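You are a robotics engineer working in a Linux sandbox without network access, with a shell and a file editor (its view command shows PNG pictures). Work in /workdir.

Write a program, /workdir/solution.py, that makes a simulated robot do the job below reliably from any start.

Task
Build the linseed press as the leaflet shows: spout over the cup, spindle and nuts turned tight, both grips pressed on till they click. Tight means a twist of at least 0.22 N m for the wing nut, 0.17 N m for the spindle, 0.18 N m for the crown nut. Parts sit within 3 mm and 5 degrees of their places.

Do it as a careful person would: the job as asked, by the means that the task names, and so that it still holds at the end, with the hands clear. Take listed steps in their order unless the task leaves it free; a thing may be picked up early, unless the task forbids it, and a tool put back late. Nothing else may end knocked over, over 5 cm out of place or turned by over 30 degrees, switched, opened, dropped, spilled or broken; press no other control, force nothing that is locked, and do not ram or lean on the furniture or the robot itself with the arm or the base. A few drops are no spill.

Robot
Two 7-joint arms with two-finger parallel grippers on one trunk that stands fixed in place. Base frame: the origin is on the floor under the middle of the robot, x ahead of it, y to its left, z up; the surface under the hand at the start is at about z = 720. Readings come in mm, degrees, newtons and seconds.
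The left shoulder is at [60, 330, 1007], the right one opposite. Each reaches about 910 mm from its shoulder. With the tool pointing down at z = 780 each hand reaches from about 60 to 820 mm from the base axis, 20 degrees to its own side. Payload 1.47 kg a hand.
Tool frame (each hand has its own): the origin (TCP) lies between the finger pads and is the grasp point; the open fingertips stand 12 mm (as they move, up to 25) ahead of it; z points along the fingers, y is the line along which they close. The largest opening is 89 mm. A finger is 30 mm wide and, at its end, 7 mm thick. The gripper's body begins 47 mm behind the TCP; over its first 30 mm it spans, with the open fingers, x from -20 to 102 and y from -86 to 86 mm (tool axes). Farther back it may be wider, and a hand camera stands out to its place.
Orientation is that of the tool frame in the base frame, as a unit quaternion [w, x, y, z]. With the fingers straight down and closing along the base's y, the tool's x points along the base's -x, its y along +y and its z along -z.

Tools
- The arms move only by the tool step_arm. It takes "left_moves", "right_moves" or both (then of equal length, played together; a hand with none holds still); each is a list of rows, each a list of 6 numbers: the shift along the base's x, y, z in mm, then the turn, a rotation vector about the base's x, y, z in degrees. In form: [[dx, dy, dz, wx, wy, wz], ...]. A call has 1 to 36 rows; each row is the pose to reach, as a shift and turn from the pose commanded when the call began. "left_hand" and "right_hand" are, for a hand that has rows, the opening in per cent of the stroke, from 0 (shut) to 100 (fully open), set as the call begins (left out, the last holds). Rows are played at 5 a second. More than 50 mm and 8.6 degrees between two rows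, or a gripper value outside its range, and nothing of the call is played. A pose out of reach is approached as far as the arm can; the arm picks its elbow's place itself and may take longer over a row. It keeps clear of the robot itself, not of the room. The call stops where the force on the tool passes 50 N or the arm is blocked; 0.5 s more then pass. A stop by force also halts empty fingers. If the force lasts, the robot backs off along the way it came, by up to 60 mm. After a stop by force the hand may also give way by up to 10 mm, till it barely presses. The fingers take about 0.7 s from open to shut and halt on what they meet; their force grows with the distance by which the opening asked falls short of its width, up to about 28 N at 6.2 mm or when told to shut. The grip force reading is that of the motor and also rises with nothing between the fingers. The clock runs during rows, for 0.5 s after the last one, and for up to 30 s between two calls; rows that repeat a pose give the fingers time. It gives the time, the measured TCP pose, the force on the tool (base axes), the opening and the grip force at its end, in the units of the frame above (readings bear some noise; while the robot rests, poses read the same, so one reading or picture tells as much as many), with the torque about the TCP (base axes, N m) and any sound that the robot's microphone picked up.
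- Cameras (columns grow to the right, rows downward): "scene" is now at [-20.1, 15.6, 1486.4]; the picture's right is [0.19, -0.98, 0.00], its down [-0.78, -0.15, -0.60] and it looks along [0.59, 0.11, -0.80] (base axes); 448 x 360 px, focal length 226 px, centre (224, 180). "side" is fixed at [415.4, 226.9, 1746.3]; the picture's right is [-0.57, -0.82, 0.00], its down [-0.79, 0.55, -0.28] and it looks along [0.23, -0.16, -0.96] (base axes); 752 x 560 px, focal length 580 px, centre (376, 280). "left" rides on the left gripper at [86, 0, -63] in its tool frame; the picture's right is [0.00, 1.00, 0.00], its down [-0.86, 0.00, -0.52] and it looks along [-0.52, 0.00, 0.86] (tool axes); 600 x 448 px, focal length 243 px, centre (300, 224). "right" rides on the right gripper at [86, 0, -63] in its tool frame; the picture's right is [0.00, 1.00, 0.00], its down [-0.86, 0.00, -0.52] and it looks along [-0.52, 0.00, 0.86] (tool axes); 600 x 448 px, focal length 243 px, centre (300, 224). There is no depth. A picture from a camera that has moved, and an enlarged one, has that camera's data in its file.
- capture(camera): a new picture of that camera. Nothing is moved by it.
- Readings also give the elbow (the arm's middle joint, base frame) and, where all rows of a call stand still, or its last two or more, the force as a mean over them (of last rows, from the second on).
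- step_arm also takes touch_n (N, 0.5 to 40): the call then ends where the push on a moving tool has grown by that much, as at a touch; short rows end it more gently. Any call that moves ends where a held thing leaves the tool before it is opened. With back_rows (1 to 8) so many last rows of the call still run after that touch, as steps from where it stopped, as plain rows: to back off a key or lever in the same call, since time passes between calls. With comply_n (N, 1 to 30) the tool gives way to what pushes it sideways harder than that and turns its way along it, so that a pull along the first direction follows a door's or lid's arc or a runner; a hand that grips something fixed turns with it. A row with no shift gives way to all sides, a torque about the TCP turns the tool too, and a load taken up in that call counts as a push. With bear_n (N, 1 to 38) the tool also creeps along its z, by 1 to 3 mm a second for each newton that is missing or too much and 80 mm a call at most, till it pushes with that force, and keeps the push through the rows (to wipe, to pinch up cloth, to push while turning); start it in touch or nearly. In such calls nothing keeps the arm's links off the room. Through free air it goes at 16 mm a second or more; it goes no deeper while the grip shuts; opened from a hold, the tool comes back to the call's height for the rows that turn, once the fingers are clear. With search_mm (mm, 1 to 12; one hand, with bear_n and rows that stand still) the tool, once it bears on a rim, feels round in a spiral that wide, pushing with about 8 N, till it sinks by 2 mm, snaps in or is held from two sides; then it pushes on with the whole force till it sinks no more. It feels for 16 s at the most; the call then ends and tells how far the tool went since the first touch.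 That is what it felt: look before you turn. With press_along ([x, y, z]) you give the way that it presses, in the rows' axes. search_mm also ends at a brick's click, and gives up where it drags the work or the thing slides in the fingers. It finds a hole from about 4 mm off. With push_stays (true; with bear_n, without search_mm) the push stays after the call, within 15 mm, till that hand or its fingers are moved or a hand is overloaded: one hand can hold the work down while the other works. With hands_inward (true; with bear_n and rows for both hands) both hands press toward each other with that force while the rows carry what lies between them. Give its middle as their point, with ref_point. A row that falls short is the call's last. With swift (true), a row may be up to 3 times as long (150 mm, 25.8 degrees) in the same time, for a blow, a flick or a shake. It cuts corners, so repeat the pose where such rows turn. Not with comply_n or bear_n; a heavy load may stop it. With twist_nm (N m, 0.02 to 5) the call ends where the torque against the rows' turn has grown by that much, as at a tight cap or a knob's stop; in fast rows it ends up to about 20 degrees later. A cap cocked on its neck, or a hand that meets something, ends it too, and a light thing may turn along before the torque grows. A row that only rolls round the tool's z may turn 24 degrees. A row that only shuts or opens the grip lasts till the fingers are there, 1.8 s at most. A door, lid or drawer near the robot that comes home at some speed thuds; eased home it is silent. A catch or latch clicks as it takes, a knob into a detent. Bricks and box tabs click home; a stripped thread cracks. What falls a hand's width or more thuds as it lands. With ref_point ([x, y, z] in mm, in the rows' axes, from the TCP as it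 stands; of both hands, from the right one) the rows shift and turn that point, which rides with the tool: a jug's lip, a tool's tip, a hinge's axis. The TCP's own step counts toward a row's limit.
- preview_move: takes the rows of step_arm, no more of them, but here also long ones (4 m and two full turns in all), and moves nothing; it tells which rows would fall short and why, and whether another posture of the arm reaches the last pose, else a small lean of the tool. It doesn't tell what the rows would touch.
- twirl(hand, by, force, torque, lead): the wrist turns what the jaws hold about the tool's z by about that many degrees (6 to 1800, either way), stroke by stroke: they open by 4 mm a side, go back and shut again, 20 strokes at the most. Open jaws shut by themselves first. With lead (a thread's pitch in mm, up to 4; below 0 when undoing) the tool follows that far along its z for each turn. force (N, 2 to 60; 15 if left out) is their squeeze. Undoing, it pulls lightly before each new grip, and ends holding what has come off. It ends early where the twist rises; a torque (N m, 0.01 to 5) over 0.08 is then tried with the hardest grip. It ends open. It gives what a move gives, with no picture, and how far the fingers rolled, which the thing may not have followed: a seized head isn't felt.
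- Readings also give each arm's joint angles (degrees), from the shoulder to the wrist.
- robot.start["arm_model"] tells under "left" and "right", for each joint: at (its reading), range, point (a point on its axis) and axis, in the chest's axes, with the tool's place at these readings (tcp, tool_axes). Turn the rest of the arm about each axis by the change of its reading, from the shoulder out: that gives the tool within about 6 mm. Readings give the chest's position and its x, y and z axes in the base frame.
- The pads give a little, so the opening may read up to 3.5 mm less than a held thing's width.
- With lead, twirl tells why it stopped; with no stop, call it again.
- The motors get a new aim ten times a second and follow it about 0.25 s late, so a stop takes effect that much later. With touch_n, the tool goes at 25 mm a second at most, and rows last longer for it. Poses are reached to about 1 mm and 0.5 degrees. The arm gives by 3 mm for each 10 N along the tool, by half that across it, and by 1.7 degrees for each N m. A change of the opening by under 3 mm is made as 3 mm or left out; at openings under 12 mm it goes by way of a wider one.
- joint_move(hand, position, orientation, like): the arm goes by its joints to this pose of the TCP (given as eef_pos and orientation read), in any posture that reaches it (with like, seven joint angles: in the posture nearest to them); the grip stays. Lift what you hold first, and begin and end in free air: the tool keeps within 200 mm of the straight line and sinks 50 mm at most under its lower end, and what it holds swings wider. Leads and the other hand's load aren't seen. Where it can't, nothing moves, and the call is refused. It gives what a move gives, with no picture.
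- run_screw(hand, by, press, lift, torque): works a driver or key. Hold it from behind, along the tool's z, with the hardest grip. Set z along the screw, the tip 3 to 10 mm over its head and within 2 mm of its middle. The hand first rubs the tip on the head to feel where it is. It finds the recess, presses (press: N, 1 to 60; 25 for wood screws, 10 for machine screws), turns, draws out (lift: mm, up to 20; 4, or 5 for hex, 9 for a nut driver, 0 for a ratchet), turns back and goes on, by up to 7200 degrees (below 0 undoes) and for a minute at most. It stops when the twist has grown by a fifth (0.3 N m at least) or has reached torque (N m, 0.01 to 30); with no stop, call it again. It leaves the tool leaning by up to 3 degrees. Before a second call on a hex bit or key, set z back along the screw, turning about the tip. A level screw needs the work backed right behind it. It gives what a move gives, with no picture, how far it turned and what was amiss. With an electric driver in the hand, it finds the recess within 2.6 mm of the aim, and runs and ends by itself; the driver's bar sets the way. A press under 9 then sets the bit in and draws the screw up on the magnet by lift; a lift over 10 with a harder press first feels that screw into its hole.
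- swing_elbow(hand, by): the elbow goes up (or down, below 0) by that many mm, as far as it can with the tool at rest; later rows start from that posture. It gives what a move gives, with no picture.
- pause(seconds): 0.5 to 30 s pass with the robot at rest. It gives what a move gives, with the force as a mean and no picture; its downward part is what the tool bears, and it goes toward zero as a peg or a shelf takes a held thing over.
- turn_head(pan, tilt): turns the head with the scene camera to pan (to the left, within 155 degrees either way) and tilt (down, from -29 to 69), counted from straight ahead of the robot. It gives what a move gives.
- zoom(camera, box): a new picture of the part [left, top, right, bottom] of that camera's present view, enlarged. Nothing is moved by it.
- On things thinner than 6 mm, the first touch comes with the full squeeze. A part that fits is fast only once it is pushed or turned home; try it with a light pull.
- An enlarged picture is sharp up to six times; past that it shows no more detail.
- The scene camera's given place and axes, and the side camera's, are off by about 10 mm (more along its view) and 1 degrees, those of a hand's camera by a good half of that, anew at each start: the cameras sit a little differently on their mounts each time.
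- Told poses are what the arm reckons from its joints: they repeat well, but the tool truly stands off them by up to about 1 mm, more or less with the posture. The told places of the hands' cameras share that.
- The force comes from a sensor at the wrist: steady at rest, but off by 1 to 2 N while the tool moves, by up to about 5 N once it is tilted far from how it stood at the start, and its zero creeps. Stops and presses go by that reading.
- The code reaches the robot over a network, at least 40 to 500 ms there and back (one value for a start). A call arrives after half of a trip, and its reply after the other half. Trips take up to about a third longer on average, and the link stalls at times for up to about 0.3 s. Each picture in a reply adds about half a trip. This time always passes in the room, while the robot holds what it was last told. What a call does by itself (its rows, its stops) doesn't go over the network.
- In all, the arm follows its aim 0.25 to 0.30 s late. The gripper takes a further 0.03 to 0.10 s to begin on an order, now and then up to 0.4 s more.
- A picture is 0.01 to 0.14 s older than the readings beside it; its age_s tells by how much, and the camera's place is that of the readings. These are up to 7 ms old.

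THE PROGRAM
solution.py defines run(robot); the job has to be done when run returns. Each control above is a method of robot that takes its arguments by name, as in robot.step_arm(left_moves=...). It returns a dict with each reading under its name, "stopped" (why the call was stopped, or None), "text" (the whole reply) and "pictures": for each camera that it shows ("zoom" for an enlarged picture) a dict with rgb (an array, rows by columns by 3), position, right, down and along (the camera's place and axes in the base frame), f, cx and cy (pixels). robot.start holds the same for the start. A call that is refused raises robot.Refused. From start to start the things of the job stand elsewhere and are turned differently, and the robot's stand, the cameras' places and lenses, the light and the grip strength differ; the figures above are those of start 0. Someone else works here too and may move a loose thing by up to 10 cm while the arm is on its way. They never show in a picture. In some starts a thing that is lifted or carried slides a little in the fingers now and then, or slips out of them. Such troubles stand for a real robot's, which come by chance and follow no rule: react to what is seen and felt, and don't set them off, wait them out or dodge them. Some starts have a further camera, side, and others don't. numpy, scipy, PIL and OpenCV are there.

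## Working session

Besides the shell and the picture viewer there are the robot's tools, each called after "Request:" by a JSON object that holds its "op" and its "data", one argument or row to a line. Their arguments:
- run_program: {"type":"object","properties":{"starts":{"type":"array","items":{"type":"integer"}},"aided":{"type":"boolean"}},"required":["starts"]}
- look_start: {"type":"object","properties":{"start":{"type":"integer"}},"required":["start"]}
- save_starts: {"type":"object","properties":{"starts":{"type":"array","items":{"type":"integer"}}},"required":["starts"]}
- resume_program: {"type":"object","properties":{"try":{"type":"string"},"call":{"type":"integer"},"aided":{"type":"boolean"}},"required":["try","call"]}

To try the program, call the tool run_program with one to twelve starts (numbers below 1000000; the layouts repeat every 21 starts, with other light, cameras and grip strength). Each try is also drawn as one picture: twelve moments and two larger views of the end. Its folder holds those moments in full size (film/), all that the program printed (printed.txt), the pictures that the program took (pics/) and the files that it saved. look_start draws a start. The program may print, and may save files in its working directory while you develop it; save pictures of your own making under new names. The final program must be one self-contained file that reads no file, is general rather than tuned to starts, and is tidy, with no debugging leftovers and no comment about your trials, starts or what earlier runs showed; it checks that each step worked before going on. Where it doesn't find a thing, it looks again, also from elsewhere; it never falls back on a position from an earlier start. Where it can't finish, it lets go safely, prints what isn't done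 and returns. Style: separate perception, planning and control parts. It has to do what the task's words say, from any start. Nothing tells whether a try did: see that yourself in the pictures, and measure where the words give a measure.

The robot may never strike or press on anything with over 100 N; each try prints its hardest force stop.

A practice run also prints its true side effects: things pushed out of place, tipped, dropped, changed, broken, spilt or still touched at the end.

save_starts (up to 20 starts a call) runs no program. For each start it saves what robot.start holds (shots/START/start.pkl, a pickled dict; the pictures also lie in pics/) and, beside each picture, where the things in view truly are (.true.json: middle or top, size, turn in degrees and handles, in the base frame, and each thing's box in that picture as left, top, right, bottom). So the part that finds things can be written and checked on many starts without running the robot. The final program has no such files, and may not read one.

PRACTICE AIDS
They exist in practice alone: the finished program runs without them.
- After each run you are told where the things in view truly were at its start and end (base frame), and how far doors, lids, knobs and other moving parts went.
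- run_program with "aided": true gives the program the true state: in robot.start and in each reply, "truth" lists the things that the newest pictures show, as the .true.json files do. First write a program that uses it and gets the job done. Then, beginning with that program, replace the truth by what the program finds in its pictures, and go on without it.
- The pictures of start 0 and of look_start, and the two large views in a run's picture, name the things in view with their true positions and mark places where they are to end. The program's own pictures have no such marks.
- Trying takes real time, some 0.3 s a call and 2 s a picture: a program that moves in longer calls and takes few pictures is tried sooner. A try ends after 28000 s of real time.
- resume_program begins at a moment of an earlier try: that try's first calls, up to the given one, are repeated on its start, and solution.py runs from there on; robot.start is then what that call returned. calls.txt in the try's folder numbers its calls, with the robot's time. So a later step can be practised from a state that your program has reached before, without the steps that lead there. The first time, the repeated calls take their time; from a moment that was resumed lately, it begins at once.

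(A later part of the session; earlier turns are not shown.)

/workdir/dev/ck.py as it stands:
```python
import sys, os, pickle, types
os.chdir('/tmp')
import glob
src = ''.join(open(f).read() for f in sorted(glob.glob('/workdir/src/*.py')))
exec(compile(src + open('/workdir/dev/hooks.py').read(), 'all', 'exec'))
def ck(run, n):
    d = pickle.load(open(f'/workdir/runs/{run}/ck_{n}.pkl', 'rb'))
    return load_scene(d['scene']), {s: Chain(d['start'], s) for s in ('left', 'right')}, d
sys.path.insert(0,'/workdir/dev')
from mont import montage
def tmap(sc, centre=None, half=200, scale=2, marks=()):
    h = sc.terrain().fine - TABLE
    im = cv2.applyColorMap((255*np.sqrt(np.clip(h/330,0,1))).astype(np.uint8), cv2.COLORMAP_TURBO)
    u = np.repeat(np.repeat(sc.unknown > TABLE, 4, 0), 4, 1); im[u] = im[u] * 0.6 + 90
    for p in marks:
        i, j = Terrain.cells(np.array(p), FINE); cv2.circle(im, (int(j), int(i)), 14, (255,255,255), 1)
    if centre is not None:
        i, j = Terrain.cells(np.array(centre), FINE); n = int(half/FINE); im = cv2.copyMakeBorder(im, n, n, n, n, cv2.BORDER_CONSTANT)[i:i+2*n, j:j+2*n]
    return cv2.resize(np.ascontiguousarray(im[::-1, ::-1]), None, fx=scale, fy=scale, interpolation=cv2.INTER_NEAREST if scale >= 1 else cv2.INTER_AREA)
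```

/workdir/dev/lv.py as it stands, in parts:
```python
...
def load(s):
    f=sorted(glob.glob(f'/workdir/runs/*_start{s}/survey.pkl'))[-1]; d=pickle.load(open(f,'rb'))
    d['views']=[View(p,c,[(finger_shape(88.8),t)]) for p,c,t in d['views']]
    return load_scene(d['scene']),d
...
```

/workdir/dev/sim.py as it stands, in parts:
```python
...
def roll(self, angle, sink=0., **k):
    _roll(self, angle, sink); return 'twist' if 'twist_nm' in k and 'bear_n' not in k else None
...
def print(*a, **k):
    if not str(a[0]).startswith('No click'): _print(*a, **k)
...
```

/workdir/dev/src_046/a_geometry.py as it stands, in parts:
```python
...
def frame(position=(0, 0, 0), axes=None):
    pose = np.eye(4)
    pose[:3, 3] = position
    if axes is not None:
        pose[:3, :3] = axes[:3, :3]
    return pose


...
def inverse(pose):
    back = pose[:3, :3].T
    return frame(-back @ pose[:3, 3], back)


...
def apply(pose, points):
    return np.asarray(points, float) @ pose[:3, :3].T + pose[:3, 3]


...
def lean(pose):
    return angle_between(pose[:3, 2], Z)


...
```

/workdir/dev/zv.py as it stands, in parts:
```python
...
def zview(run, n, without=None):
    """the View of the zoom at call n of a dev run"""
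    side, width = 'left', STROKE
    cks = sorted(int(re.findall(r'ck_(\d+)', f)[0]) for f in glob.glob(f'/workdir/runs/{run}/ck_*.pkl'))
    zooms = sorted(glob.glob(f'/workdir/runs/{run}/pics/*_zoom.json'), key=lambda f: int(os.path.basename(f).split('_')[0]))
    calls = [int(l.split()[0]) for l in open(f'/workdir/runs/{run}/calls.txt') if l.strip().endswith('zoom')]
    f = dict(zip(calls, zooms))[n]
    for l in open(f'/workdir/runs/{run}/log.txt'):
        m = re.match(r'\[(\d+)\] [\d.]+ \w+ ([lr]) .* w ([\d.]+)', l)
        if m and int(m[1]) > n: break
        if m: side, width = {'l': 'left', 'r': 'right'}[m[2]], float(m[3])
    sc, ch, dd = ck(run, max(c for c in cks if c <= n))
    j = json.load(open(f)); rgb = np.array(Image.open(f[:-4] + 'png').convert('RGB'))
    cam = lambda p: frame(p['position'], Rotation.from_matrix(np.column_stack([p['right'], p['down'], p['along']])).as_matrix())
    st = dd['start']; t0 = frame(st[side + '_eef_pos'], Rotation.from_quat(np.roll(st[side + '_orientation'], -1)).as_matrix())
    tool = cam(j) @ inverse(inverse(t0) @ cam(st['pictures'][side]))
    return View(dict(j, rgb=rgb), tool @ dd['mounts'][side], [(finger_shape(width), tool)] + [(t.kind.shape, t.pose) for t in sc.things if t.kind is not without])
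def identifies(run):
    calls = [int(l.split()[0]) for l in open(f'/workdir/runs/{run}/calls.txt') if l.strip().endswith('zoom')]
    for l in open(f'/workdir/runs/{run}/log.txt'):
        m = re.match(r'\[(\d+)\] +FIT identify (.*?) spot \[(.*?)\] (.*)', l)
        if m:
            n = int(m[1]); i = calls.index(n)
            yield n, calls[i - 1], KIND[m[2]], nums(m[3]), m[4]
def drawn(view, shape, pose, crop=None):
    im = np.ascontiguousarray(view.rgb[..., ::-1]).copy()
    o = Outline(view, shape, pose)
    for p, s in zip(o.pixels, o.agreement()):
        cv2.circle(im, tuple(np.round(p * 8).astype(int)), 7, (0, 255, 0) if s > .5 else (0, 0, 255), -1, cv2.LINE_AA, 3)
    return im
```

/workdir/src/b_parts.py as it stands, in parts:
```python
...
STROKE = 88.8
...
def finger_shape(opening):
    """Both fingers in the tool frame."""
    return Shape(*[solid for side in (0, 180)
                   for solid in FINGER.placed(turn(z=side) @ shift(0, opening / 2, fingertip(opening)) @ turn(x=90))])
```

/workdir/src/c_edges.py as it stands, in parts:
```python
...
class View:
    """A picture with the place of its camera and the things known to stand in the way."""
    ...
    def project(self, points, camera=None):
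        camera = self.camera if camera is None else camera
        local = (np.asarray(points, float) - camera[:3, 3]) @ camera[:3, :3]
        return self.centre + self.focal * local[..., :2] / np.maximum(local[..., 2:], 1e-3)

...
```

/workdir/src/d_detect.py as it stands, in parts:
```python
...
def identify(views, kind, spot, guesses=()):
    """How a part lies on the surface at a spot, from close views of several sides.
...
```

```bash
cd /workdir && cat src/d_detect.py
```

```text
# =============================================================================
# Perception: finding parts on the table
# =============================================================================

COLOURS = ("table", "edge", "steel", "green", "brass", "wood", "other", "glare", "unseen")
BARE = ("table", "edge", "unseen")  # the labels that show no sign of a thing
LIKENESS = {("steel", "glare"): 1, ("steel", "edge"): 0.7, ("brass", "glare"): 0.9, ("brass", "steel"): 0.25,
            ("brass", "wood"): 0.4, ("green", "steel"): 0.2, ("wood", "brass"): 0.4}
KIT_RADIUS = 430.0  # mm round the base within which its parts are expected
PLAN_CELL = 2.0  # mm, the grain of the views from straight above in which parts are sought


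def likeness(kind):
    """For each label, how well it goes with a part of that kind."""
    return np.array([LIKENESS.get((kind.colour, name), kind.colour == name) for name in COLOURS], np.float32)


def silhouette(view, shape, pose, grow=1.5):
    """The pixels that a shape covers, grown by some mm."""
    mask = np.zeros(view.size[::-1], np.uint8)
    points = apply(pose, shape.surface)
    points = points[view.shows(points, margin=0)]
    if len(points):
        columns, rows = np.round(view.project(points)).astype(int).T
        mask[rows, columns] = 1
        size = 2 * int(min(np.ceil(grow / view.pixel_size(points.mean(0))), 25)) + 1
        mask = cv2.dilate(mask, disc(size))
    return mask > 0


def stitched(tiles):
    """One picture from rows of equally enlarged pictures that adjoin, with their exposure evened out."""
    def gain(a, b):
        return np.median((a + 1.0) / (b + 1.0), axis=0)

    def joined(pieces, axis):
        for k in range(1, len(pieces)):
            pieces[k] = pieces[k] * gain(pieces[k - 1].take(-1, axis), pieces[k].take(0, axis)).astype(np.float32)
        return np.concatenate(pieces, axis)

    rgb = joined([joined([tile["rgb"].astype(np.float32) for tile in row], 1) for row in tiles], 0)
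    return dict(tiles[0][0], rgb=np.clip(rgb, 0, 255).astype(np.uint8))


def table_hue(red, blue):
    """The table's hue among these: it is the bluest thing that fills much of a picture."""
    blueness = blue - red
    table = np.abs(blueness - np.percentile(blueness, 82)) < 0.06
    for _ in range(3):
        hue = np.median(red[table]), np.median(blue[table])
        table |= np.hypot(red - hue[0], blue - hue[1]) < 0.06
    return hue


def colours(view):
    """Labels each pixel by its hue against that of the blue table, which shadows leave alone.

    A sharp edge in the table's hue is that of a shadow, or of steel that mirrors the table.
    """
    smooth = cv2.GaussianBlur(view.rgb.astype(np.float32), (0, 0), 1.3) + 4
    red, blue = np.log(smooth[..., 0] / smooth[..., 1]), np.log(smooth[..., 2] / smooth[..., 1])
    lit = smooth[..., 1] >= np.percentile(smooth[..., 1], 15)
    table = table_hue(red[lit][::7], blue[lit][::7])
    red, blue = red - table[0], blue - table[1]
    slope = np.hypot(*np.gradient(np.log(smooth.mean(2) + 20)))
    tests = {
        "other": red > 0.85,
        "green": (red + blue < -0.14) & (red < 0.11),
        "brass": (blue < -0.34) & (blue < -0.12 - 1.45 * red),
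        "wood": red > 0.31,
        "glare": (red - blue > 0.13) & (smooth[..., 0] > 235),
        "steel": red - blue > 0.13,
        "edge": slope > 0.025 + 3 * np.median(slope),
    }
    labels = np.select(list(tests.values()), [COLOURS.index(name) for name in tests], 0).astype(np.uint8)
    for shape, pose in view.blockers:
        labels[silhouette(view, shape, pose)] = COLOURS.index("unseen")
    return labels


def from_above(view, labels, z, low, high, cell=PLAN_CELL):
    """The labels as they would lie on a level plane, indexed by x and y from the low corner."""
    lens = np.array([[view.focal, 0, view.centre[0]], [0, view.focal, view.centre[1]], [0, 0, 1]])
    plane = np.column_stack([cell * Y, cell * X, np.array([low[0], low[1], z]) - view.eye])
    mapping = lens @ view.camera[:3, :3].T @ plane
    rows, columns = (np.subtract(high, low) / cell).astype(int)
    return cv2.warpPerspective(labels, mapping, (columns, rows), flags=cv2.WARP_INVERSE_MAP | cv2.INTER_NEAREST,
                               borderValue=COLOURS.index("unseen"))


@functools.cache
def stencil(kind, rest, angle):
    """A part seen from above: weights that add up to 1 on it, the same round it, and its mean height."""
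    points = apply(kind.resting(0, 0, angle, rest), kind.shape.surface)
    half = int(np.abs(points[:, :2]).max() / PLAN_CELL) + 7
    tops = np.zeros((2 * half + 1, 2 * half + 1), np.float32)
    np.maximum.at(tops, tuple(np.round(points[:, :2] / PLAN_CELL).astype(int).T + half), points[:, 2])
    body = (tops > 0).astype(np.uint8)
    away = cv2.distanceTransform(1 - body, cv2.DIST_L2, 3) * PLAN_CELL
    around = (away > 3) & (away < 11)
    return *((mask / mask.sum()).astype(np.float32) for mask in (body, around)), float(points[:, 2].mean())


def proposals(view, labels, kind, rests, low, high):
    """Poses at which a patch of the part's colour, with bare table round it, has about its size and form."""
    found = []
    for rest in rests:
        angles = kind.headings(rest, 10 if np.ptp(kind.shape.corners, axis=0).max() > 70 else 20)
        plan = from_above(view, labels, stencil(kind, rest, angles[0])[2], low, high)
        own = likeness(kind)[plan]
        crowd = 0.5 * own + np.array([name not in BARE for name in COLOURS], np.float32)[plan]
        answers = np.array([
            cv2.filter2D(own, -1, body, borderType=cv2.BORDER_CONSTANT) - cv2.filter2D(crowd, -1, around)
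            for body, around, _ in (stencil(kind, rest, angle) for angle in angles)])
        best = answers.max(0)
        for i, j in zip(*np.nonzero((best >= cv2.dilate(best, np.ones((13, 13)))) & (best > 0.18))):
            x, y = low[0] + PLAN_CELL * i, low[1] + PLAN_CELL * j
            likely = [k for k in np.argsort(-answers[:, i, j])[:6] if answers[k, i, j] > best[i, j] - 0.15]
            found.append((float(best[i, j]), [kind.resting(x, y, angles[k], rest) for k in likely]))
    return sorted(found, key=lambda entry: -entry[0])


def on_table_slack(kind, pose, height=1.5):
    """The ways in which a resting part can be off its guessed pose."""
    turning = kind.period or 10 < lean(pose) < 170
    return 4, 4, height, 0, 0, 8 * bool(turning)


class Thing:
    """A part or fixture: where it was last known to be, and where it last rested.

    A studied one has been seen closely from two sides. shifts counts how often a hand has laid it aside,
    and dead_ends lists the spots where it has been sought since it was lost.
    """

    def __init__(self, kind, pose, score=1.0, studied=False):
        self.kind, self.score, self.studied = kind, score, studied
        self.shifts, self.dead_ends = 0, []
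        self.rest_at(pose)

    def rest_at(self, pose):
        """Notes a resting pose. One that is a trifle over or under the table is put right on it."""
        afloat = apply(pose, self.kind.shape.surface)[:, 2].min() - TABLE
        self.pose = self.rested = moved(pose, -afloat * Z) if afloat < 4 else pose

    @property
    def middle(self):
        return apply(self.pose, self.kind.shape.middle)

    @property
    def points(self):
        return apply(self.pose, self.kind.shape.surface)

    @property
    def convincing(self):
        return self.score > (0.6 if self.kind in (PUCK, SPINDLE) or self.kind.colour == "brass" else 0.68)

    def overlaps(self, other):
        """Whether the two would share much of their ground."""
        if norm((self.middle - other.middle)[:2]) > self.kind.shape.radius + other.kind.shape.radius:
            return False
        mine, theirs = (np.unique((thing.points[::3, :2] // 4) @ (4096, 1)) for thing in (self, other))
        return len(np.intersect1d(mine, theirs)) > 0.3 * min(len(mine), len(theirs))


def sight(view, labels, kinds, low, high, tumbled=False):
    """What could be parts of these kinds in one view, within the given corners of the table."""
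    seen = np.array([view.on_level(corner, TABLE) for corner in itertools.product(*zip((0, 0), view.size))])
    if np.all((seen - view.eye) @ view.camera[:3, 2] > 0):
        low, high = np.maximum(low, seen.min(0)[:2]), np.minimum(high, seen.max(0)[:2])
    if np.any(np.subtract(high, low) < 30):
        return []
    labels = labels.copy()
    things = []
    for kind in kinds:
        rests = kind.rests if tumbled else kind.rests[:kind.usual]
        certain, tries = [], (2 + kind.count) * (1 + tumbled)
        for match, poses in proposals(view, labels, kind, rests, low, high):
            if not tries or len(certain) == kind.count:
                break
            if any(Thing(kind, poses[0]).overlaps(other) for other in certain):
                continue
            tries -= 1
            piece = view.around(np.vstack([apply(pose, kind.shape.corners) for pose in poses]), 30)
            fit = locate(piece, kind.shape, poses, 15, on_table_slack(kind, poses[0]), keep=2)
            whole = view.shows(apply(fit.pose, kind.shape.surface[::50])).mean()
            middle = apply(fit.pose, kind.shape.middle)
            level = middle[2] + poses[0][2, 3] - fit.pose[2, 3]
            pose = moved(fit.pose, view.on_level(view.project(middle), level) - middle)
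            things.append(Thing(kind, pose, float((fit.score + 0.5 * match) / 1.5 * min(1, 0.4 + 0.7 * whole))))
            if things[-1].score > 0.7:
                labels[silhouette(view, kind.shape, fit.pose, 2.5)] = COLOURS.index("unseen")
                certain.append(things[-1])
    return things


def choose(candidates, wanted, taken, least):
    """The likeliest candidates with at least that score that leave each other room, as many of each kind as wanted.

    A candidate counts for more where several views agree on it, and for less far off the base.
    """
    bases = [thing for thing in (*taken, *sorted(candidates, key=lambda thing: -thing.score)) if thing.kind is BASE]

    def support(thing):
        scores = sorted((other.score for other in candidates if other.kind is thing.kind
                         and norm(other.middle - thing.middle) < 5 and other is not thing), reverse=True)
        astray = max(norm(thing.middle - bases[0].middle) - KIT_RADIUS, 0) if bases else 0
        return thing.score + 0.15 * min(sum(scores[:1]), thing.score) - 0.001 * astray

    chosen = []
    for thing in sorted(candidates, key=support, reverse=True):
        if (thing.score > least and sum(other.kind is thing.kind for other in chosen) < wanted.get(thing.kind, 0)
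                and not any(thing.overlaps(other) for other in (*taken, *chosen))):
            chosen.append(thing)
    return chosen


def colour_share(view, kind, pose):
    """Whether enough of what a part would cover has its colour, from 0 to 1."""
    if kind.colour == "steel":
        return 1.0
    points = apply(pose, kind.shape.surface[::25])
    points = points[view.shows(points) & ~view.hidden(points)]
    if not len(points):
        return 0.0
    red, green, blue = view.sample(view.project(points), view.rgb)[:, :3].astype(float).T + 4
    own = green > 0.98 * blue if kind.colour == "green" else red > 0.98 * blue
    return min(1.0, 2 * own.mean())


def strays(view, kind, things):
    """Patches of a part's colour that none of the things accounts for: how unlike the part each is, and where."""
    bare = copy.copy(view)
    bare.blockers = view.blockers[:1]
    own = likeness(kind)[colours(bare)] > 0.8
    covered = np.zeros(own.shape, bool)
    for thing in things:
        mask = silhouette(view, thing.kind.shape, thing.pose, 3)
        covered |= mask
        if thing.kind.colour == kind.colour or (thing.kind.colour, kind.colour) == ("brass", "steel"):
            own &= ~mask
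        elif thing.kind is BASE and kind.colour == "steel":
            own &= ~silhouette(view, Shape(*BASE.shape.solids[1:3]), thing.pose, 3)
    grain = disc(int(2.5 / view.pixel_size(view.on_level(view.size / 2, TABLE))) | 1)
    own = cv2.morphologyEx(cv2.morphologyEx(own.astype(np.uint8), cv2.MORPH_CLOSE, grain), cv2.MORPH_OPEN, grain)
    count, patches, facts, centres = cv2.connectedComponentsWithStats(own)
    usual = np.count_nonzero(stencil(kind, kind.rests[0], 0)[0]) * PLAN_CELL ** 2
    found = []
    for k in range(1, count):
        ratio = facts[k, cv2.CC_STAT_AREA] * view.pixel_size(view.on_level(centres[k], TABLE)) ** 2 / usual
        if 0.15 < ratio < 5:
            ray = np.array([view.on_level(centres[k], z) for z in np.arange(TABLE, TABLE + 260, 3)])
            found.append((abs(np.log(ratio)) + 0.6 * covered[patches == k].mean(), ray[np.argmin(view.hidden(ray))]))
    return found


def with_spout(views, fit):
    """The pan's round body fits however it is turned. Gives the fit with the spout sought all round it."""
    poses = [fit.pose @ turn(z=angle) for angle in range(0, 360, 3)]
    others = [refine_in_all(views, PAN.shape, rough.pose, (1, 1, 1, 1, 1, 4))
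              for view in views for rough in sweep(view, SPOUT, poses, 2, keep=5)]
    return max([fit, *(other for other in others if distance(other.pose, fit.pose)[1] > 5)],
               key=lambda other: other.evidence)


def identify(views, kind, spot, guesses=()):
    """How a part lies on the surface at a spot, from close views of several sides.

    The guesses and the rests that it has on a flat top are tried first, then all ways of leaning.
    """
    levels = {0.0, max(round(spot[2] - TABLE), 0)} if spot[2] < TABLE + 25 else {spot[2] - TABLE}
    slack = (5, 5, 5, 7, 7, 7 * bool(kind.period))

    def best(attitudes, step, keep):
        rough = []
        for (rest, spin), level in itertools.product(attitudes, levels):
            poses = [moved(kind.resting(*spot[:2], angle, rest, spin), level * Z)
                     for angle in kind.headings(rest, step)]
            rough += sweep(views[0], kind.shape, poses, 20 + 0.3 * kind.shape.radius, keep=2)
        rough.sort(key=lambda fit: -fit.score * fit.points ** 0.2)
        return [refine_in_all(views, kind.shape, fit.pose, slack) for fit in rough[:keep]]

    def colour(fit):
        return min(colour_share(view, kind, fit.pose) for view in views)

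    def likeliest(fits):
        """The fit that accounts for most edges. The clearer the pictures, the more an edge they lack counts."""
        weights = []
        for fit in fits:
            lowest = apply(fit.pose, kind.shape.surface)[:, 2].min() - TABLE
            weights.append(fit.points * colour(fit) * np.interp(lowest, (-9, -5), (0.3, 1))
                           * np.interp(min(abs(lowest - level) for level in levels), (2.5, 5), (1, 0.75)))
        scores = np.array([fit.score for fit in fits])
        chance = max(Fit.CHANCE, 0.7 * scores[np.argmax((scores - Fit.CHANCE) * weights)])
        return fits[np.argmax((scores - chance) * weights)]

    fits = [refine_in_all(views, kind.shape, pose, np.multiply(slack, 0.4)) for pose in guesses]
    fits += best([(rest, 0) for rest in kind.rests], 6 if kind.shape.radius > 45 else 12, 16)
    if not fits:
        return None
    if likeliest(fits).score < 0.7:
        leans = range(12, 91 if kind.two_ended else 180, 13)
        spins = range(0, kind.period, kind.period // 6) if kind.period else (0,)
        fits += best(itertools.product(leans, spins), 15, 12)
    fit = likeliest(fits)
    if kind is PAN and fit.sure:
        fit = with_spout(views, fit)
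    return fit if fit.sure and colour(fit) > 0.6 else None


def sight_in_hand(view, kind, tool, in_hand):
    """Fits a held part, which can have slid and turned between the pads. The pose is in the base frame."""
    slack, pads = (2, 0.3, 2, 0.4, 3, 2 * bool(kind.period)), apply(tool, 16 * Z)
    fit = refine([view], kind.shape, tool @ in_hand, slack, tool)
    if fit.score > 0.7:
        return fit

    def turned(angles):
        return [turned_about(tool @ in_hand, pads, angle * tool[:3, 1]) for angle in angles]

    guesses = [moved(pose, depth * tool[:3, 2]) for pose in turned((0, -6, 6, -13, 13, -22, 22)) for depth in (0, 6)]
    nearby = [(refine([view], kind.shape, pose, slack, tool), 0.04) for pose in turned((-4, 4))]
    farther = [(refine([view], kind.shape, rough.pose, (5, 0.3, 5, 0.4, 6, slack[5]), tool), 0.09)
               for rough in sweep(view, kind.shape, guesses, 12, view.camera[:3, :2].T, keep=5)]
    between_pads = [(other, doubt) for other, doubt in nearby + farther
                    if abs((inverse(tool) @ other.pose - in_hand)[1, 3]) < 2]
    return max([(fit, 0), *between_pads], key=lambda entry: entry[0].score - entry[1])[0]
```

```bash
cd /workdir && ls runs | tail -20; ls runs/050_start326 | head -30; ls runs/050_start326/pics | head -70; grep -n "identify" runs/050_start326/log.txt | cut -c1-220; cat dev/logged.py; cat /tmp/t11.py
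```

```text
046_start223
046_start224
046_start226
046_start227
046_start230
047_start220
048_start210
049_start315
049_start317
049_start319
049_start321
049_start322
049_start323
049_start325
049_start326
049_start327
049_start330
049_start333
049_start334
050_start326
calls.txt
ck_1005.pkl
ck_1015.pkl
ck_833.pkl
ck_834.pkl
ck_867.pkl
ck_878.pkl
ck_889.pkl
ck_927.pkl
ck_938.pkl
ck_949.pkl
ck_983.pkl
ck_994.pkl
dbg
film
film.png
log.txt
pics
printed.txt
solution.py
1003_zoom.json
1003_zoom.png
1005_zoom.json
1005_zoom.png
1006_zoom.json
1006_zoom.png
1010_zoom.json
1010_zoom.png
1015_zoom.json
1015_zoom.png
1023_zoom.json
1023_zoom.png
1026_zoom.json
1026_zoom.png
1030_zoom.json
1030_zoom.png
1037_zoom.json
1037_zoom.png
1039_zoom.json
1039_zoom.png
1040_zoom.json
1040_zoom.png
1045_zoom.json
1045_zoom.png
1049_zoom.json
1049_zoom.png
1051_zoom.json
1051_zoom.png
1052_zoom.json
1052_zoom.png
1056_zoom.json
1056_zoom.png
1060_zoom.json
1060_zoom.png
1062_zoom.json
1062_zoom.png
1063_zoom.json
1063_zoom.png
1067_zoom.json
1067_zoom.png
1072_zoom.json
1072_zoom.png
890_zoom.json
890_zoom.png
896_zoom.json
896_zoom.png
904_zoom.json
904_zoom.png
908_zoom.json
908_zoom.png
911_zoom.json
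911_zoom.png
919_zoom.json
919_zoom.png
921_zoom.json
921_zoom.png
922_zoom.json
922_zoom.png
926_zoom.json
926_zoom.png
930_zoom.json
930_zoom.png
932_zoom.json
932_zoom.png
933_zoom.json
933_zoom.png
937_zoom.json
937_zoom.png
941_zoom.json
941_zoom.png
16:[849]   FIT identify crown nut spot [417.22  78.84 720.  ] 0.86 n=299 mid [420.19  84.8  734.29] lean 2
83:[905]   FIT identify crown nut spot [460. 135. 720.] 0.85 n=235 mid [460.45 135.37 734.72] lean 2
152:[965]   FIT identify crown nut spot [415.  75. 720.] 0.88 n=231 mid [415.47  74.92 734.  ] lean 1
exec(open('/workdir/dev/ck.py').read())
from PIL import Image
def nums(s): return np.array([float(x) for x in re.findall(r'-?\d+\.?\d*', s)])
def logged(run, pattern):
    """yields (call, view, tool, at, d, w, scene) for FIT lines"""
    side, width = 'left', STROKE
    cks = sorted(int(re.findall(r'ck_(\d+)', f)[0]) for f in glob.glob(f'/workdir/runs/{run}/ck_*.pkl'))
    pics = {}
    zooms = sorted(glob.glob(f'/workdir/runs/{run}/pics/*_zoom.json'), key=lambda f: int(os.path.basename(f).split('_')[0]))
    calls = [int(l.split()[0]) for l in open(f'/workdir/runs/{run}/calls.txt') if l.strip().endswith('zoom')]
    pics = dict(zip(calls, zooms))
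    for l in open(f'/workdir/runs/{run}/log.txt'):
        m = re.match(r'\[\d+\] [\d.]+ \w+ ([lr]) .* w ([\d.]+)', l)
        if m: side, width = {'l': 'left', 'r': 'right'}[m[1]], float(m[2])
        if 'FIT' in l and re.search(pattern, l):
            n = int(re.findall(r'\d+', l)[0]); at, d, w = [nums(x) for x in re.findall(r'\[([^\]]*)\]', l)[1:4]]
            sc, ch, dd = ck(run, max(c for c in cks if c <= n))
            f = pics.get(n) or pics[n - 1]
            j = json.load(open(f)); rgb = np.array(Image.open(f[:-4] + 'png').convert('RGB'))
            cam = lambda p: frame(p['position'], Rotation.from_matrix(np.column_stack([p['right'], p['down'], p['along']])).as_matrix())
            st = dd['start']; t0 = frame(st[side + '_eef_pos'], Rotation.from_quat(np.roll(st[side + '_orientation'], -1)).as_matrix())
            tool = cam(j) @ inverse(inverse(t0) @ cam(st['pictures'][side]))
            view = View(dict(j, rgb=rgb), tool @ dd['mounts'][side], [(finger_shape(width), tool)] + sc.blockers())
            yield n, view, tool, at, d, w, sc
exec(open('/workdir/dev/ck.py').read())
D=pickle.load(open('/tmp/fa.pkl','rb'))+pickle.load(open('/tmp/fb.pkl','rb'))
print(len(D))
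def ev(f,c=.35): return (f[1]-c)*f[2]*f[3]
def sunk(kind,f): return TABLE-apply(f[0],kind.shape.surface)[:,2].min()
def same(kind,a,b):
    ang=angle_between(a[0][:3,2],b[0][:3,2]); ang=min(ang,180-ang) if kind.two_ended else ang
    return norm(apply(a[0],kind.shape.middle)-apply(b[0],kind.shape.middle))<5 and ang<15
S=[]
for run,n,m,name,spot,res,F in D:
    kind=KIND[name]
    if not F: continue
    best=max(F,key=ev)
    if not (best[1]>.5 and ev(best)>20): continue
    S.append((best[1],sunk(kind,best)))
    rivals=[f for f in F if not same(kind,f,best) and ev(f)>.65*ev(best)]
    d=lambda f:f'{f[1]:.2f}x{f[2]} lean {lean(f[0]):.0f} sunk {sunk(kind,f):.0f}'
    if best[1]>.58 and (rivals and max(f[1] for f in rivals)>best[1]-.04 or sunk(kind,best)>3):
        print(run[:3],run[9:],n,name,d(best),'|',d(max(rivals,key=lambda f:f[1])) if rivals else '')
S=np.array(S); g=S[S[:,0]>.72,1]; print('sunk of good fits',np.percentile(g[g>-8],[0,5,25,50,75,95,100]).round(1))
```

```bash
cd /workdir && cat > /tmp/t20.py <<'EOF'
exec(open('/workdir/dev/zv.py').read())
run='050_start326'
def zv2(run, n, without=None):
    side, width = 'left', STROKE
    cks = sorted(int(re.findall(r'ck_(\d+)', f)[0]) for f in glob.glob(f'/workdir/runs/{run}/ck_*.pkl'))
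    f=f'/workdir/runs/{run}/pics/{n}_zoom.json'
    for l in open(f'/workdir/runs/{run}/log.txt'):
        m = re.match(r'\[(\d+)\] [\d.]+ \w+ ([lr]) .* w ([\d.]+)', l)
        if m and int(m[1]) > n: break
        if m: side, width = {'l': 'left', 'r': 'right'}[m[2]], float(m[3])
    sc, ch, dd = ck(run, max(c for c in cks if c <= n))
    j = json.load(open(f)); rgb = np.array(Image.open(f[:-4] + 'png').convert('RGB'))
    cam = lambda p: frame(p['position'], Rotation.from_matrix(np.column_stack([p['right'], p['down'], p['along']])).as_matrix())
    st = dd['start']; t0 = frame(st[side + '_eef_pos'], Rotation.from_quat(np.roll(st[side + '_orientation'], -1)).as_matrix())
    tool = cam(j) @ inverse(inverse(t0) @ cam(st['pictures'][side]))
    return View(dict(j, rgb=rgb), tool @ dd['mounts'][side], [(finger_shape(width), tool)] + [(t.kind.shape, t.pose) for t in sc.things if t.kind is not without])
print(sorted(int(os.path.basename(f).split('_')[0]) for f in glob.glob(f'/workdir/runs/{run}/pics/*_zoom.json')))
EOF
python3 /tmp/t20.py; sed -n 1,100p runs/050_start326/log.txt | cut -c1-170; grep -n zoom runs/050_start326/calls.txt | tail -52 | awk '{print $1}' | tr '\n' ' '
```

```text
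[890, 896, 904, 908, 911, 919, 921, 922, 926, 930, 932, 933, 937, 941, 943, 944, 949, 954, 962, 965, 971, 980, 982, 983, 987, 991, 993, 994, 999, 1003, 1005, 1006, 1010, 1015, 1023, 1026, 1030, 1037, 1039, 1040, 1045, 1049, 1051, 1052, 1056, 1060, 1062, 1063, 1067, 1072]
[834] 1448.8 step_arm r 4x[ 0.    0.   17.32  0.    0.    0.  ] {'touch_n': 15} -> [572.0, -29.2, 978.8] F [-0.1, 1.5, -0.3] M [-0.2, 0.01, -0.01] w 25.2   
[834] =========== STEP 17 crown nut cpu 2 wall 2523
[835] 1450.0 step_arm r 1x[ 0.    0.   34.93  0.    0.    0.  ]  -> [572.3, -29.0, 1012.0] F [0.3, 1.7, -1.7] M [-0.3, 0.07, -0.04] w 25.2   
[836] 1451.9 joint_move r  {'position': [420.8, 84.7, 1019.6]} -> [420.6, 84.5, 1019.1] F [-0.1, 0.7, -0.2] w 25.2 [48, 19, 2, 82, -2, 84, -10]  
[837] 1455.8 step_arm r 12x[   0.    0. -240.    0.    0.    0.]  -> [420.5, 84.6, 779.6] F [-0.7, 1.2, -0.8] M [-0.19, -0.09, 0.03] w 25.2   
[838]   FIT look_in_hand crown nut 0.63 n=246 at [416.9  78.7 750.6] d [-0.  0.  0.] w [-0. -0.  0.]
[839] 1457.2 step_arm r 2x[  0.01  -0.03 -15.     0.01   0.01   0.01]  -> [420.7, 85.1, 764.4] F [-0.3, 1.0, -0.4] M [-0.16, -0.04, 0.01] w 25.2   
[840] 1459.8 step_arm r 9x[ -0.  -0. -13.   0.   0.  -0.] {'touch_n': 3} -> [420.9, 84.7, 754.6] F [-0.5, 0.8, 0.4] M [-0.14, -0.06, 0.01] w 25.2 [48, 36, 1, 103, -2, 47,
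[841] 1460.8 step_arm r 1x[0. 0. 0. 0. 0. 0.] {'right_hand': 43.7} -> [420.8, 84.7, 754.5] F [-0.4, 0.6, 0.2] w 38.4 gf 0.0   
[842] 1462.3 step_arm r 4x[-0.07  0.04 45.    0.    0.    0.  ]  -> [420.8, 84.6, 799.7] F [-0.8, 0.8, 0.3] M [-0.14, -0.11, 0.02] w 38.4   
[843] 1464.0 joint_move r  {'position': [386.1, 24.9, 858.2]} -> [386.0, 24.3, 858.8] F [-0.7, 0.4, 0.2] w 38.4 [47, 3, 0, 140, 11, 20, -23]  
[844] 1465.3 step_arm r 3x[0. 0. 0. 0. 0. 0.]  -> [386.2, 24.8, 858.4] F [-0.6, 0.4, 0.2] w 38.4   
[845] 1466.5 step_arm r 1x[0. 0. 0. 0. 0. 0.] {'right_hand': 100.0} -> [386.2, 24.8, 858.4] F [-0.7, 0.4, -0.1] w 88.8 gf 0.0   
[847] 1469.1 joint_move r  {'position': [432.7, 105.7, 868.9]} -> [433.0, 105.6, 869.4] F [-0.8, 0.5, 0.5] w 88.8 [50, 43, 1, 69, -4, 88, -8]  
[848] 1470.3 step_arm r 3x[0. 0. 0. 0. 0. 0.]  -> [433.0, 105.4, 869.5] F [-0.5, 0.7, 0.4] w 88.8   
[849]   FIT identify crown nut spot [417.22  78.84 720.  ] 0.86 n=299 mid [420.19  84.8  734.29] lean 2
[849] PLAN crown nut 0.4s ('right', 5.1, 'lean', 2, 0, 'tcp', [0.0, 0.0, 30.0], 'w', 26.8, 'from', [420.0, 84.0, 721.0], 'to', [385.0, 30.0, 720.0], 0, 42.8, 38.8)
[849] PLAN grip 0.5s ('right', 27.7, 'lean', 30, 30, 'tcp', [-19.0, 0.0, 12.0], 'w', 23, 'from', [602.0, -159.0, 731.0], 'to', [536.0, -195.0, 731.0], 90, 39.0, 35.0)
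[849] PLAN crown nut 0.1s ('right', 3.7, 'lean', 2, 0, 'tcp', [0.0, 0.0, 30.0], 'w', 26.8, 'from', [420.0, 84.0, 721.0], 'to', [575.0, -44.0, 928.0], 0, 42.8, 38.8)
[850] 1473.9 joint_move r  {'position': [420.6, 85.4, 805.4]} -> [420.9, 85.9, 805.8] F [0.0, 0.8, 0.2] M [-0.15, 0.01, 0.01] w 88.8 [47, 28, 2, 106, -2, 48, -10]  
[851] 1475.2 step_arm r 3x[0. 0. 0. 0. 0. 0.]  -> [420.9, 85.8, 805.5] F [0.0, 0.9, 0.1] M [-0.16, 0.01, 0.01] w 88.8   
[852]   FIT look_at crown nut 0.77 n=234 at [420.1  85.  724.6] d [0.1 0.5 4.1] w [0. 0. 0.]
[853] 1476.8 step_arm r 1x[  0.19   0.44 -10.92   0.    -0.    -0.  ] {'right_hand': 48.2} -> [421.0, 85.9, 794.5] F [-0.6, 0.8, 0.8] M [-0.14, -0.08, 0.02] w 42.8 gf 0.1
[854] 1479.5 step_arm r 10x[ -0.1    0.06 -40.     0.    -0.    -0.  ] {'touch_n': 5} -> [421.1, 85.7, 754.5] F [-0.8, 0.7, 0.4] M [-0.13, -0.11, 0.01] w 42.8   
[855] 1480.8 step_arm r 1x[0. 0. 0. 0. 0. 0.] {'right_hand': 0.0} -> [421.1, 85.9, 754.8] F [-0.9, 0.7, 0.5] w 24.8 gf 27.7   
[856] 1482.8 step_arm r 6x[ 0.  0. 55.  0.  0.  0.]  -> [421.2, 86.2, 809.7] F [-0.9, 0.8, -0.5] M [-0.15, -0.11, 0.01] w 24.8   
[857] 1484.2 joint_move r  {'position': [500.6, 86.0, 800.7]} -> [501.2, 85.8, 801.1] F [-0.6, 0.4, -0.4] w 24.8 [44, 38, 0, 90, 0, 54, -17]  
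[858] 1487.1 step_arm r 7x[  0.   0. 210.   0.   0.   0.]  -> [501.1, 86.2, 1010.1] F [-1.0, 0.8, -0.9] M [-0.14, -0.12, 0.01] w 24.8   
[859] 1488.4 joint_move r  {'position': [575.6, -43.9, 1010.7]} -> [575.6, -44.7, 1010.4] F [-0.3, 0.6, -0.9] w 24.8 [29, 23, 0, 80, 0, 77, 4]  
[860]   FIT look_at_press base 0.79 n=336 at [575.5 -44.2 720. ] d [ 0.2 -0.3 -0.5] w [ 0.   0.  -0.2]
[861] 1490.6 step_arm r 3x[  0.02  -0.08 -20.29   0.    -0.    -0.06]  -> [575.9, -43.9, 990.7] F [-0.5, 1.0, -0.4] M [-0.17, -0.06, 0.0] w 24.8   
[862]   FIT look_in_hand crown nut 0.81 n=202 at [575.4 -44.  959.9] d [-0.6 -0.3 -0.6] w [ 0.9 -1.3 -0. ]
[863]   FIT line_up guide 0.64 n=204 at [576.  -43.8 849.5] d [0.6 0.3 0.8] w [0. 0. 0.]
[864] 1492.8 step_arm r 5x[  1.63   0.81 -13.66  -0.85   1.28  -0.  ]  -> [577.7, -42.8, 976.8] F [-0.8, 0.3, -0.3] w 24.8   
[865] 1494.4 step_arm r 9x[ -0.   0. -13.   0.  -0.  -0.] {'touch_n': 4} -> [577.6, -42.9, 975.3] F [-0.9, 0.6, 0.8] M [-0.11, -0.13, 0.0] w 24.8 [29, 25, 0, 82, 0, 75, 5
[866] 1511.6 step_arm r 2x[0. 0. 0. 0. 0. 0.] {'bear_n': 8, 'search_mm': 3, 'press_along': [0, 0, -1]} -> [580.4, -41.6, 975.3] F [-2.0, 3.4, 6.9] w 24.8   the right tool
[867]   FIT look_in_hand crown nut 0.78 n=204 at [579.4 -41.9 944.6] d [0.1 0.  0.1] w [-0.1 -0.1  0. ]
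[867]   LOWER False 16.0 (short 6.3)
[867] TROUBLE the crown nut does not go into its place
[867] PRINT Trying again: the crown nut does not go into its place.
[868] 1513.3 step_arm r 4x[ 0.    0.   17.15  0.    0.    0.  ] {'touch_n': 15} -> [580.6, -45.2, 986.5] F [-0.8, 0.6, -0.3] M [-0.1, -0.12, 0.01] w 24.8   
[869] 1514.3 step_arm r 1x[ 0.    0.   28.46  0.    0.    0.  ]  -> [580.2, -44.6, 1013.1] F [-0.4, 0.8, -1.0] w 24.8   
[870] 1515.2 joint_move r  {'position': [576.6, -43.5, 1020.9]} -> [576.6, -43.2, 1021.0] F [-0.7, 0.8, -0.1] M [-0.16, -0.08, -0.01] w 24.8 [28, 25, 1, 75, -1, 82, 5]  
[871]   FIT look_at_press base 0.79 n=329 at [576.  -43.5 720.4] d [ 0.6  0.5 -0.1] w [ 0.   0.  -0.1]
[872] 1516.9 step_arm r 4x[  0.17   0.15 -30.    -0.     0.    -0.03]  -> [576.6, -43.3, 991.2] F [-0.8, 0.8, -0.4] M [-0.15, -0.12, 0.0] w 24.8   
[873]   FIT look_in_hand crown nut 0.81 n=205 at [575.4 -43.8 960.5] d [-0.1 -0.  -0. ] w [ 0.   0.1 -0. ]
[874]   FIT line_up guide 0.64 n=202 at [576.2 -43.6 849.6] d [0.6 0.2 0.9] w [0. 0. 0.]
[875] 1519.0 step_arm r 5x[  0.59   0.26 -14.02  -0.02  -0.14   0.  ]  -> [577.6, -43.0, 976.7] F [-1.3, 0.9, -0.5] M [-0.16, -0.18, 0.01] w 24.8   
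[876] 1520.6 step_arm r 9x[ -0.   0. -13.  -0.  -0.  -0.] {'touch_n': 4} -> [577.4, -43.1, 975.2] F [-1.1, 1.0, 0.3] M [-0.17, -0.17, 0.02] w 24.8 [28, 25, 2, 82, -1, 75,
[877] 1537.9 step_arm r 2x[0. 0. 0. 0. 0. 0.] {'bear_n': 8, 'search_mm': 3, 'press_along': [0, 0, -1]} -> [579.5, -41.1, 975.2] F [-3.5, 3.1, 7.3] w 24.8   the right tool
[878]   FIT look_in_hand crown nut 0.77 n=204 at [578.6 -41.4 944.6] d [0.1 0.  0.1] w [-0.1 -0.1  0. ]
[878]   LOWER False 15.8 (short 6.3)
[878] TROUBLE the crown nut does not go into its place
[878] PRINT Trying again: the crown nut does not go into its place.
[879] 1539.6 step_arm r 4x[ 0.    0.   17.17  0.    0.    0.  ] {'touch_n': 15} -> [580.7, -44.7, 986.4] F [-0.7, 1.0, -0.8] M [-0.18, -0.1, 0.0] w 24.8   
[880] 1540.7 step_arm r 1x[ 0.    0.   28.46  0.    0.    0.  ]  -> [580.4, -44.7, 1015.5] F [-0.7, 0.7, -0.2] M [-0.13, -0.08, 0.01] w 24.8   
[881] 1541.6 joint_move r  {'position': [576.7, -43.4, 1020.8]} -> [577.0, -43.4, 1021.3] F [-1.1, 0.8, -0.2] M [-0.14, -0.15, 0.0] w 24.8 [27, 25, 2, 75, -1, 82, 5]  
[882]   FIT look_at_press base 0.79 n=340 at [575.6 -43.8 720.4] d [-0.1  0.  -0.1] w [0. 0. 0.]
[883] 1543.3 step_arm r 4x[ -0.01   0.01 -30.     0.     0.     0.01]  -> [576.3, -43.1, 991.0] F [-1.0, 0.7, -0.5] M [-0.12, -0.14, 0.01] w 24.8   
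[884]   FIT look_in_hand crown nut 0.81 n=205 at [575.1 -43.7 960.3] d [-0.1 -0.  -0.1] w [ 0.   0.2 -0. ]
[885]   FIT line_up guide 0.64 n=206 at [575.8 -43.7 849.5] d [0.2 0.2 0.8] w [0. 0. 0.]
[886] 1545.5 step_arm r 5x[  0.3    0.25 -14.07  -0.03  -0.19  -0.  ]  -> [577.0, -42.8, 976.9] F [-0.8, 0.7, -0.6] M [-0.13, -0.11, 0.01] w 24.8   
[887] 1547.1 step_arm r 9x[  0.  -0. -13.  -0.  -0.  -0.] {'touch_n': 4} -> [577.0, -42.5, 975.4] F [-0.7, 0.7, 0.6] M [-0.14, -0.1, 0.01] w 24.8 [27, 25, 2, 82, -1, 74, 
[888] 1564.3 step_arm r 2x[0. 0. 0. 0. 0. 0.] {'bear_n': 8, 'search_mm': 3, 'press_along': [0, 0, -1]} -> [580.3, -41.7, 975.3] F [-1.9, 3.5, 7.5] w 24.8   the right tool
[889]   FIT look_in_hand crown nut 0.78 n=204 at [579.3 -41.9 944.7] d [0.1 0.  0.1] w [-0.1 -0.1  0. ]
[889]   LOWER False 16.0 (short 6.3)
[889] TROUBLE the crown nut does not go into its place
[889] PRINT Trying again: the crown nut does not go into its place.
[890] 1566.0 step_arm r 4x[ 0.    0.   17.07  0.    0.    0.  ] {'touch_n': 15} -> [579.7, -45.5, 986.0] F [-1.0, 0.8, -0.1] M [-0.14, -0.13, 0.0] w 24.8   
[891] 1567.2 step_arm r 1x[ 0.    0.   23.27  0.    0.    0.  ]  -> [579.9, -45.4, 1010.3] F [-0.7, 0.8, -0.3] M [-0.16, -0.09, 0.02] w 24.8   
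[892] 1568.5 joint_move r  {'position': [460.8, 135.8, 1015.6]} -> [461.3, 136.0, 1016.4] F [-0.1, 0.5, -0.4] w 24.8 [48, 31, 2, 66, -1, 84, 5]  
[893] 1571.5 step_arm r 12x[   0.    0. -240.    0.    0.    0.]  -> [461.0, 135.8, 775.4] F [-0.6, 0.9, -0.4] M [-0.15, -0.07, 0.0] w 24.8   
[894]   FIT look_in_hand crown nut 0.82 n=205 at [460.1 134.9 744.6] d [-0.1 -0.1 -0.1] w [ 0.   0.2 -0. ]
[895] 1572.8 step_arm r 2x[  0.05   0.1  -14.89  -0.    -0.19  -0.  ]  -> [460.7, 135.7, 761.0] F [-0.4, 0.7, -0.3] w 24.8   
[896] 1574.9 step_arm r 9x[ -0.  -0. -13.  -0.   0.  -0.] {'touch_n': 3} -> [460.9, 136.1, 754.7] F [-0.8, 0.4, 0.1] w 24.8 [47, 44, 2, 89, -2, 48, 6] STOP in row 7 (righ
[897] 1575.9 step_arm r 1x[0. 0. 0. 0. 0. 0.] {'right_hand': 43.7} -> [460.9, 136.1, 754.7] F [-0.9, 0.4, 0.2] M [-0.09, -0.13, 0.01] w 38.4 gf 0.0   
[898] 1577.6 step_arm r 5x[-0.07  0.07 45.    0.    0.    0.  ]  -> [461.0, 136.1, 800.1] F [-0.6, 0.9, 0.2] M [-0.15, -0.08, 0.0] w 38.4   
[899] 1579.3 joint_move r  {'position': [428.8, 81.0, 858.2]} -> [429.1, 81.3, 858.5] F [-0.5, 0.6, 0.5] w 38.4 [47, 14, 0, 125, 9, 24, -20]  
[900] 1580.5 step_arm r 3x[0. 0. 0. 0. 0. 0.]  -> [428.9, 81.0, 858.3] F [-0.7, 0.5, 0.3] w 38.4   
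[901] 1581.8 step_arm r 1x[0. 0. 0. 0. 0. 0.] {'right_hand': 100.0} -> [428.9, 80.6, 858.3] F [-0.8, 0.7, 0.4] M [-0.14, -0.09, -0.04] w 88.8 gf 0.1   
[903] 1584.1 joint_move r  {'position': [444.5, 161.9, 868.9]} -> [445.1, 162.4, 868.8] F [-0.5, 1.1, 0.2] M [-0.18, -0.03, -0.01] w 88.8 [58, 44, 1, 69, -19, 77, -56]  
[904] 1585.3 step_arm r 3x[0. 0. 0. 0. 0. 0.]  -> [445.1, 162.1, 868.7] F [-0.4, 1.0, 0.3] M [-0.16, -0.03, 0.0] w 88.8   
[905]   FIT identify crown nut spot [460. 135. 720.] 0.85 n=235 mid [460.45 135.37 734.72] lean 2
[905] PLAN crown nut 0.1s ('left', 3.5, 'lean', 2, 0, 'tcp', [0.0, 0.0, 30.0], 'w', 26.8, 'from', [461.0, 135.0, 720.0], 'to', [576.0, -44.0, 928.0], 0, 42.8, 38.8)
[906] 1588.0 step_arm r 1x[ 0.  0. 30.  0.  0.  0.]  -> [444.9, 161.6, 898.2] F [0.0, 1.6, 0.2] M [-0.25, 0.03, -0.04] w 88.8   
[907] 1591.5 joint_move r  {'position': [337.7, -480.0, 1083.5]} -> [338.4, -479.6, 1083.6] F [-0.7, 0.7, 0.1] M [-0.13, -0.08, -0.03] w 88.8 [-36, -45, 0, 140, 11, 71, -
[908] 1593.7 joint_move l  {'position': [459.8, 135.5, 805.3]} -> [459.2, 135.0, 805.0] F [0.0, -0.6, 0.3] w 38.8 [26, 10, 0, 136, -1, 33, 12]  
[909] 1594.9 step_arm l 3x[0. 0. 0. 0. 0. 0.]  -> [459.5, 135.3, 805.0] F [0.1, -0.3, 0.2] w 38.8   
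[910] 1596.2 step_arm l 1x[0. 0. 0. 0. 0. 0.] {'left_hand': 100.0} -> [459.5, 135.3, 805.1] F [0.2, -0.5, 0.2] w 88.3 gf 0.1   
[911]   FIT look_at crown nut 0.70 n=235 at [460.9 135.7 724.7] d [0.1 0.4 4.3] w [0. 0. 0.]
[912] 1597.9 step_arm l 1x[  0.1    0.37 -10.75   0.     0.    -0.  ] {'left_hand': 48.2} -> [459.4, 136.2, 794.9] F [0.0, -0.7, -0.1] w 42.8 gf 0.0   
[913] 1600.4 step_arm l 9x[  0.     0.01 -40.     0.     0.    -0.  ] {'touch_n': 5} -> [459.5, 135.9, 754.4] F [0.2, -0.6, 0.4] w 42.8   
[914] 1601.6 step_arm l 1x[0. 0. 0. 0. 0. 0.] {'left_hand': 0.0} -> [459.5, 135.9, 754.5] F [-0.2, -0.3, 0.3] w 26.7 gf 27.8   
[915] 1603.5 step_arm l 6x[ 0.  0. 55.  0.  0.  0.]  -> [459.6, 136.4, 809.9] F [0.5, -0.9, -0.5] w 26.7   
[916] 1604.8 step_arm l 2x[ 0.    0.   50.28  0.    0.    0.  ]  -> [459.3, 136.5, 859.6] F [0.2, -0.5, -0.4] w 26.7   
[917] 1606.4 joint_move l  {'position': [601.3, 104.0, 859.8]} -> [601.3, 103.7, 859.4] F [0.3, -0.5, -0.5] w 26.7 [21, 28, 2, 97, -2, 55, -12]  
[918] 1608.1 step_arm l 5x[  0.   0. 150.   0.   0.   0.]  -> [601.0, 103.9, 1008.8] F [0.6, -0.7, -0.7] w 26.7   
[919] 1609.3 joint_move l  {'position': [575.2, -43.7, 1009.8]} -> [574.8, -44.3, 1009.6] F [0.1, -0.5, -0.2] w 26.7 [36, 35, 1, 62, -1, 83, 1]  
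[920]   FIT look_at_press base 0.80 n=263 at [576.6 -44.1 720.8] d [ 1.  -0.2  0.3] w [0. 0. 0.]
[921] 1610.8 step_arm l 3x[  0.29  -0.06 -19.8   -0.    -0.     0.  ]  -> [575.5, -43.6, 989.5] F [0.4, -0.3, -0.4] w 26.7   
827:827 828:828 832:832 838:838 846:846 849:849 852:852 860:860 862:862 863:863 867:867 871:871 873:873 874:874 878:878 882:882 884:884 885:885 889:889 894:894 902:902 905:905 911:911 920:920 922:922 923:923 927:927 931:931 933:933 934:934 938:938 942:942 944:944 945:945 949:949 954:954 962:962 965:965 969:969 976:976 978:978 979:979 983:983 987:987 989:989 990:990 994:994 998:998 1000:1000 1001:1001 1005:1005 1010:1010 
```

```bash
cd /workdir && python3 - <<'EOF'
s=open('dev/zv.py').read()
s=s.replace("f = dict(zip(calls, zooms))[n]","f = dict(zip(calls[::-1], zooms[::-1]))[n]")
open('dev/zv.py','w').write(s)
EOF
cat > /tmp/t20.py <<'EOF'
exec(open('/workdir/dev/zv.py').read())
import time
run='050_start326'
ims=[]
for n,m,kind,spot,txt in identifies(run):
    views=[zview(run,m,kind),zview(run,n,kind)]
    t=time.time()
    for order in (views,views[::-1]):
        fit=identify(order,kind,spot)
        print(n,m,txt,'->',None if fit is None else (round(fit.score,2),fit.points,round(lean(fit.pose)),apply(fit.pose,kind.shape.middle).round(1)),round(time.time()-t,1))
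    for v in views:
        im=drawn(v,kind.shape,fit.pose); c=v.project(apply(fit.pose,kind.shape.middle)).astype(int)
        raw=np.ascontiguousarray(v.rgb[...,::-1])
        for x in (raw,im):
            ims.append(cv2.resize(cv2.getRectSubPix(x,(200,200),tuple(map(float,c))),(300,300)))
cv2.imwrite('/tmp/m.png',np.vstack([np.hstack(ims[i:i+4]) for i in range(0,len(ims),4)]))
EOF
python3 /tmp/t20.py
```

```text
849 846 0.86 n=299 mid [420.19  84.8  734.29] lean 2 -> (0.84, 381, 178, array([422.7,  83.7, 728.3])) 0.6
849 846 0.86 n=299 mid [420.19  84.8  734.29] lean 2 -> (0.83, 382, 178, array([422.7,  83.6, 728.3])) 1.2
905 902 0.85 n=235 mid [460.45 135.37 734.72] lean 2 -> (0.77, 234, 2, array([463. , 134.3, 732.1])) 0.6
905 902 0.85 n=235 mid [460.45 135.37 734.72] lean 2 -> (0.77, 323, 178, array([463.1, 134.1, 726.3])) 1.2
965 962 0.88 n=231 mid [415.47  74.92 734.  ] lean 1 -> (0.88, 327, 180, array([415.4,  73.9, 728.5])) 0.6
965 962 0.88 n=231 mid [415.47  74.92 734.  ] lean 1 -> (0.88, 327, 180, array([415.4,  73.9, 728.5])) 1.2
```

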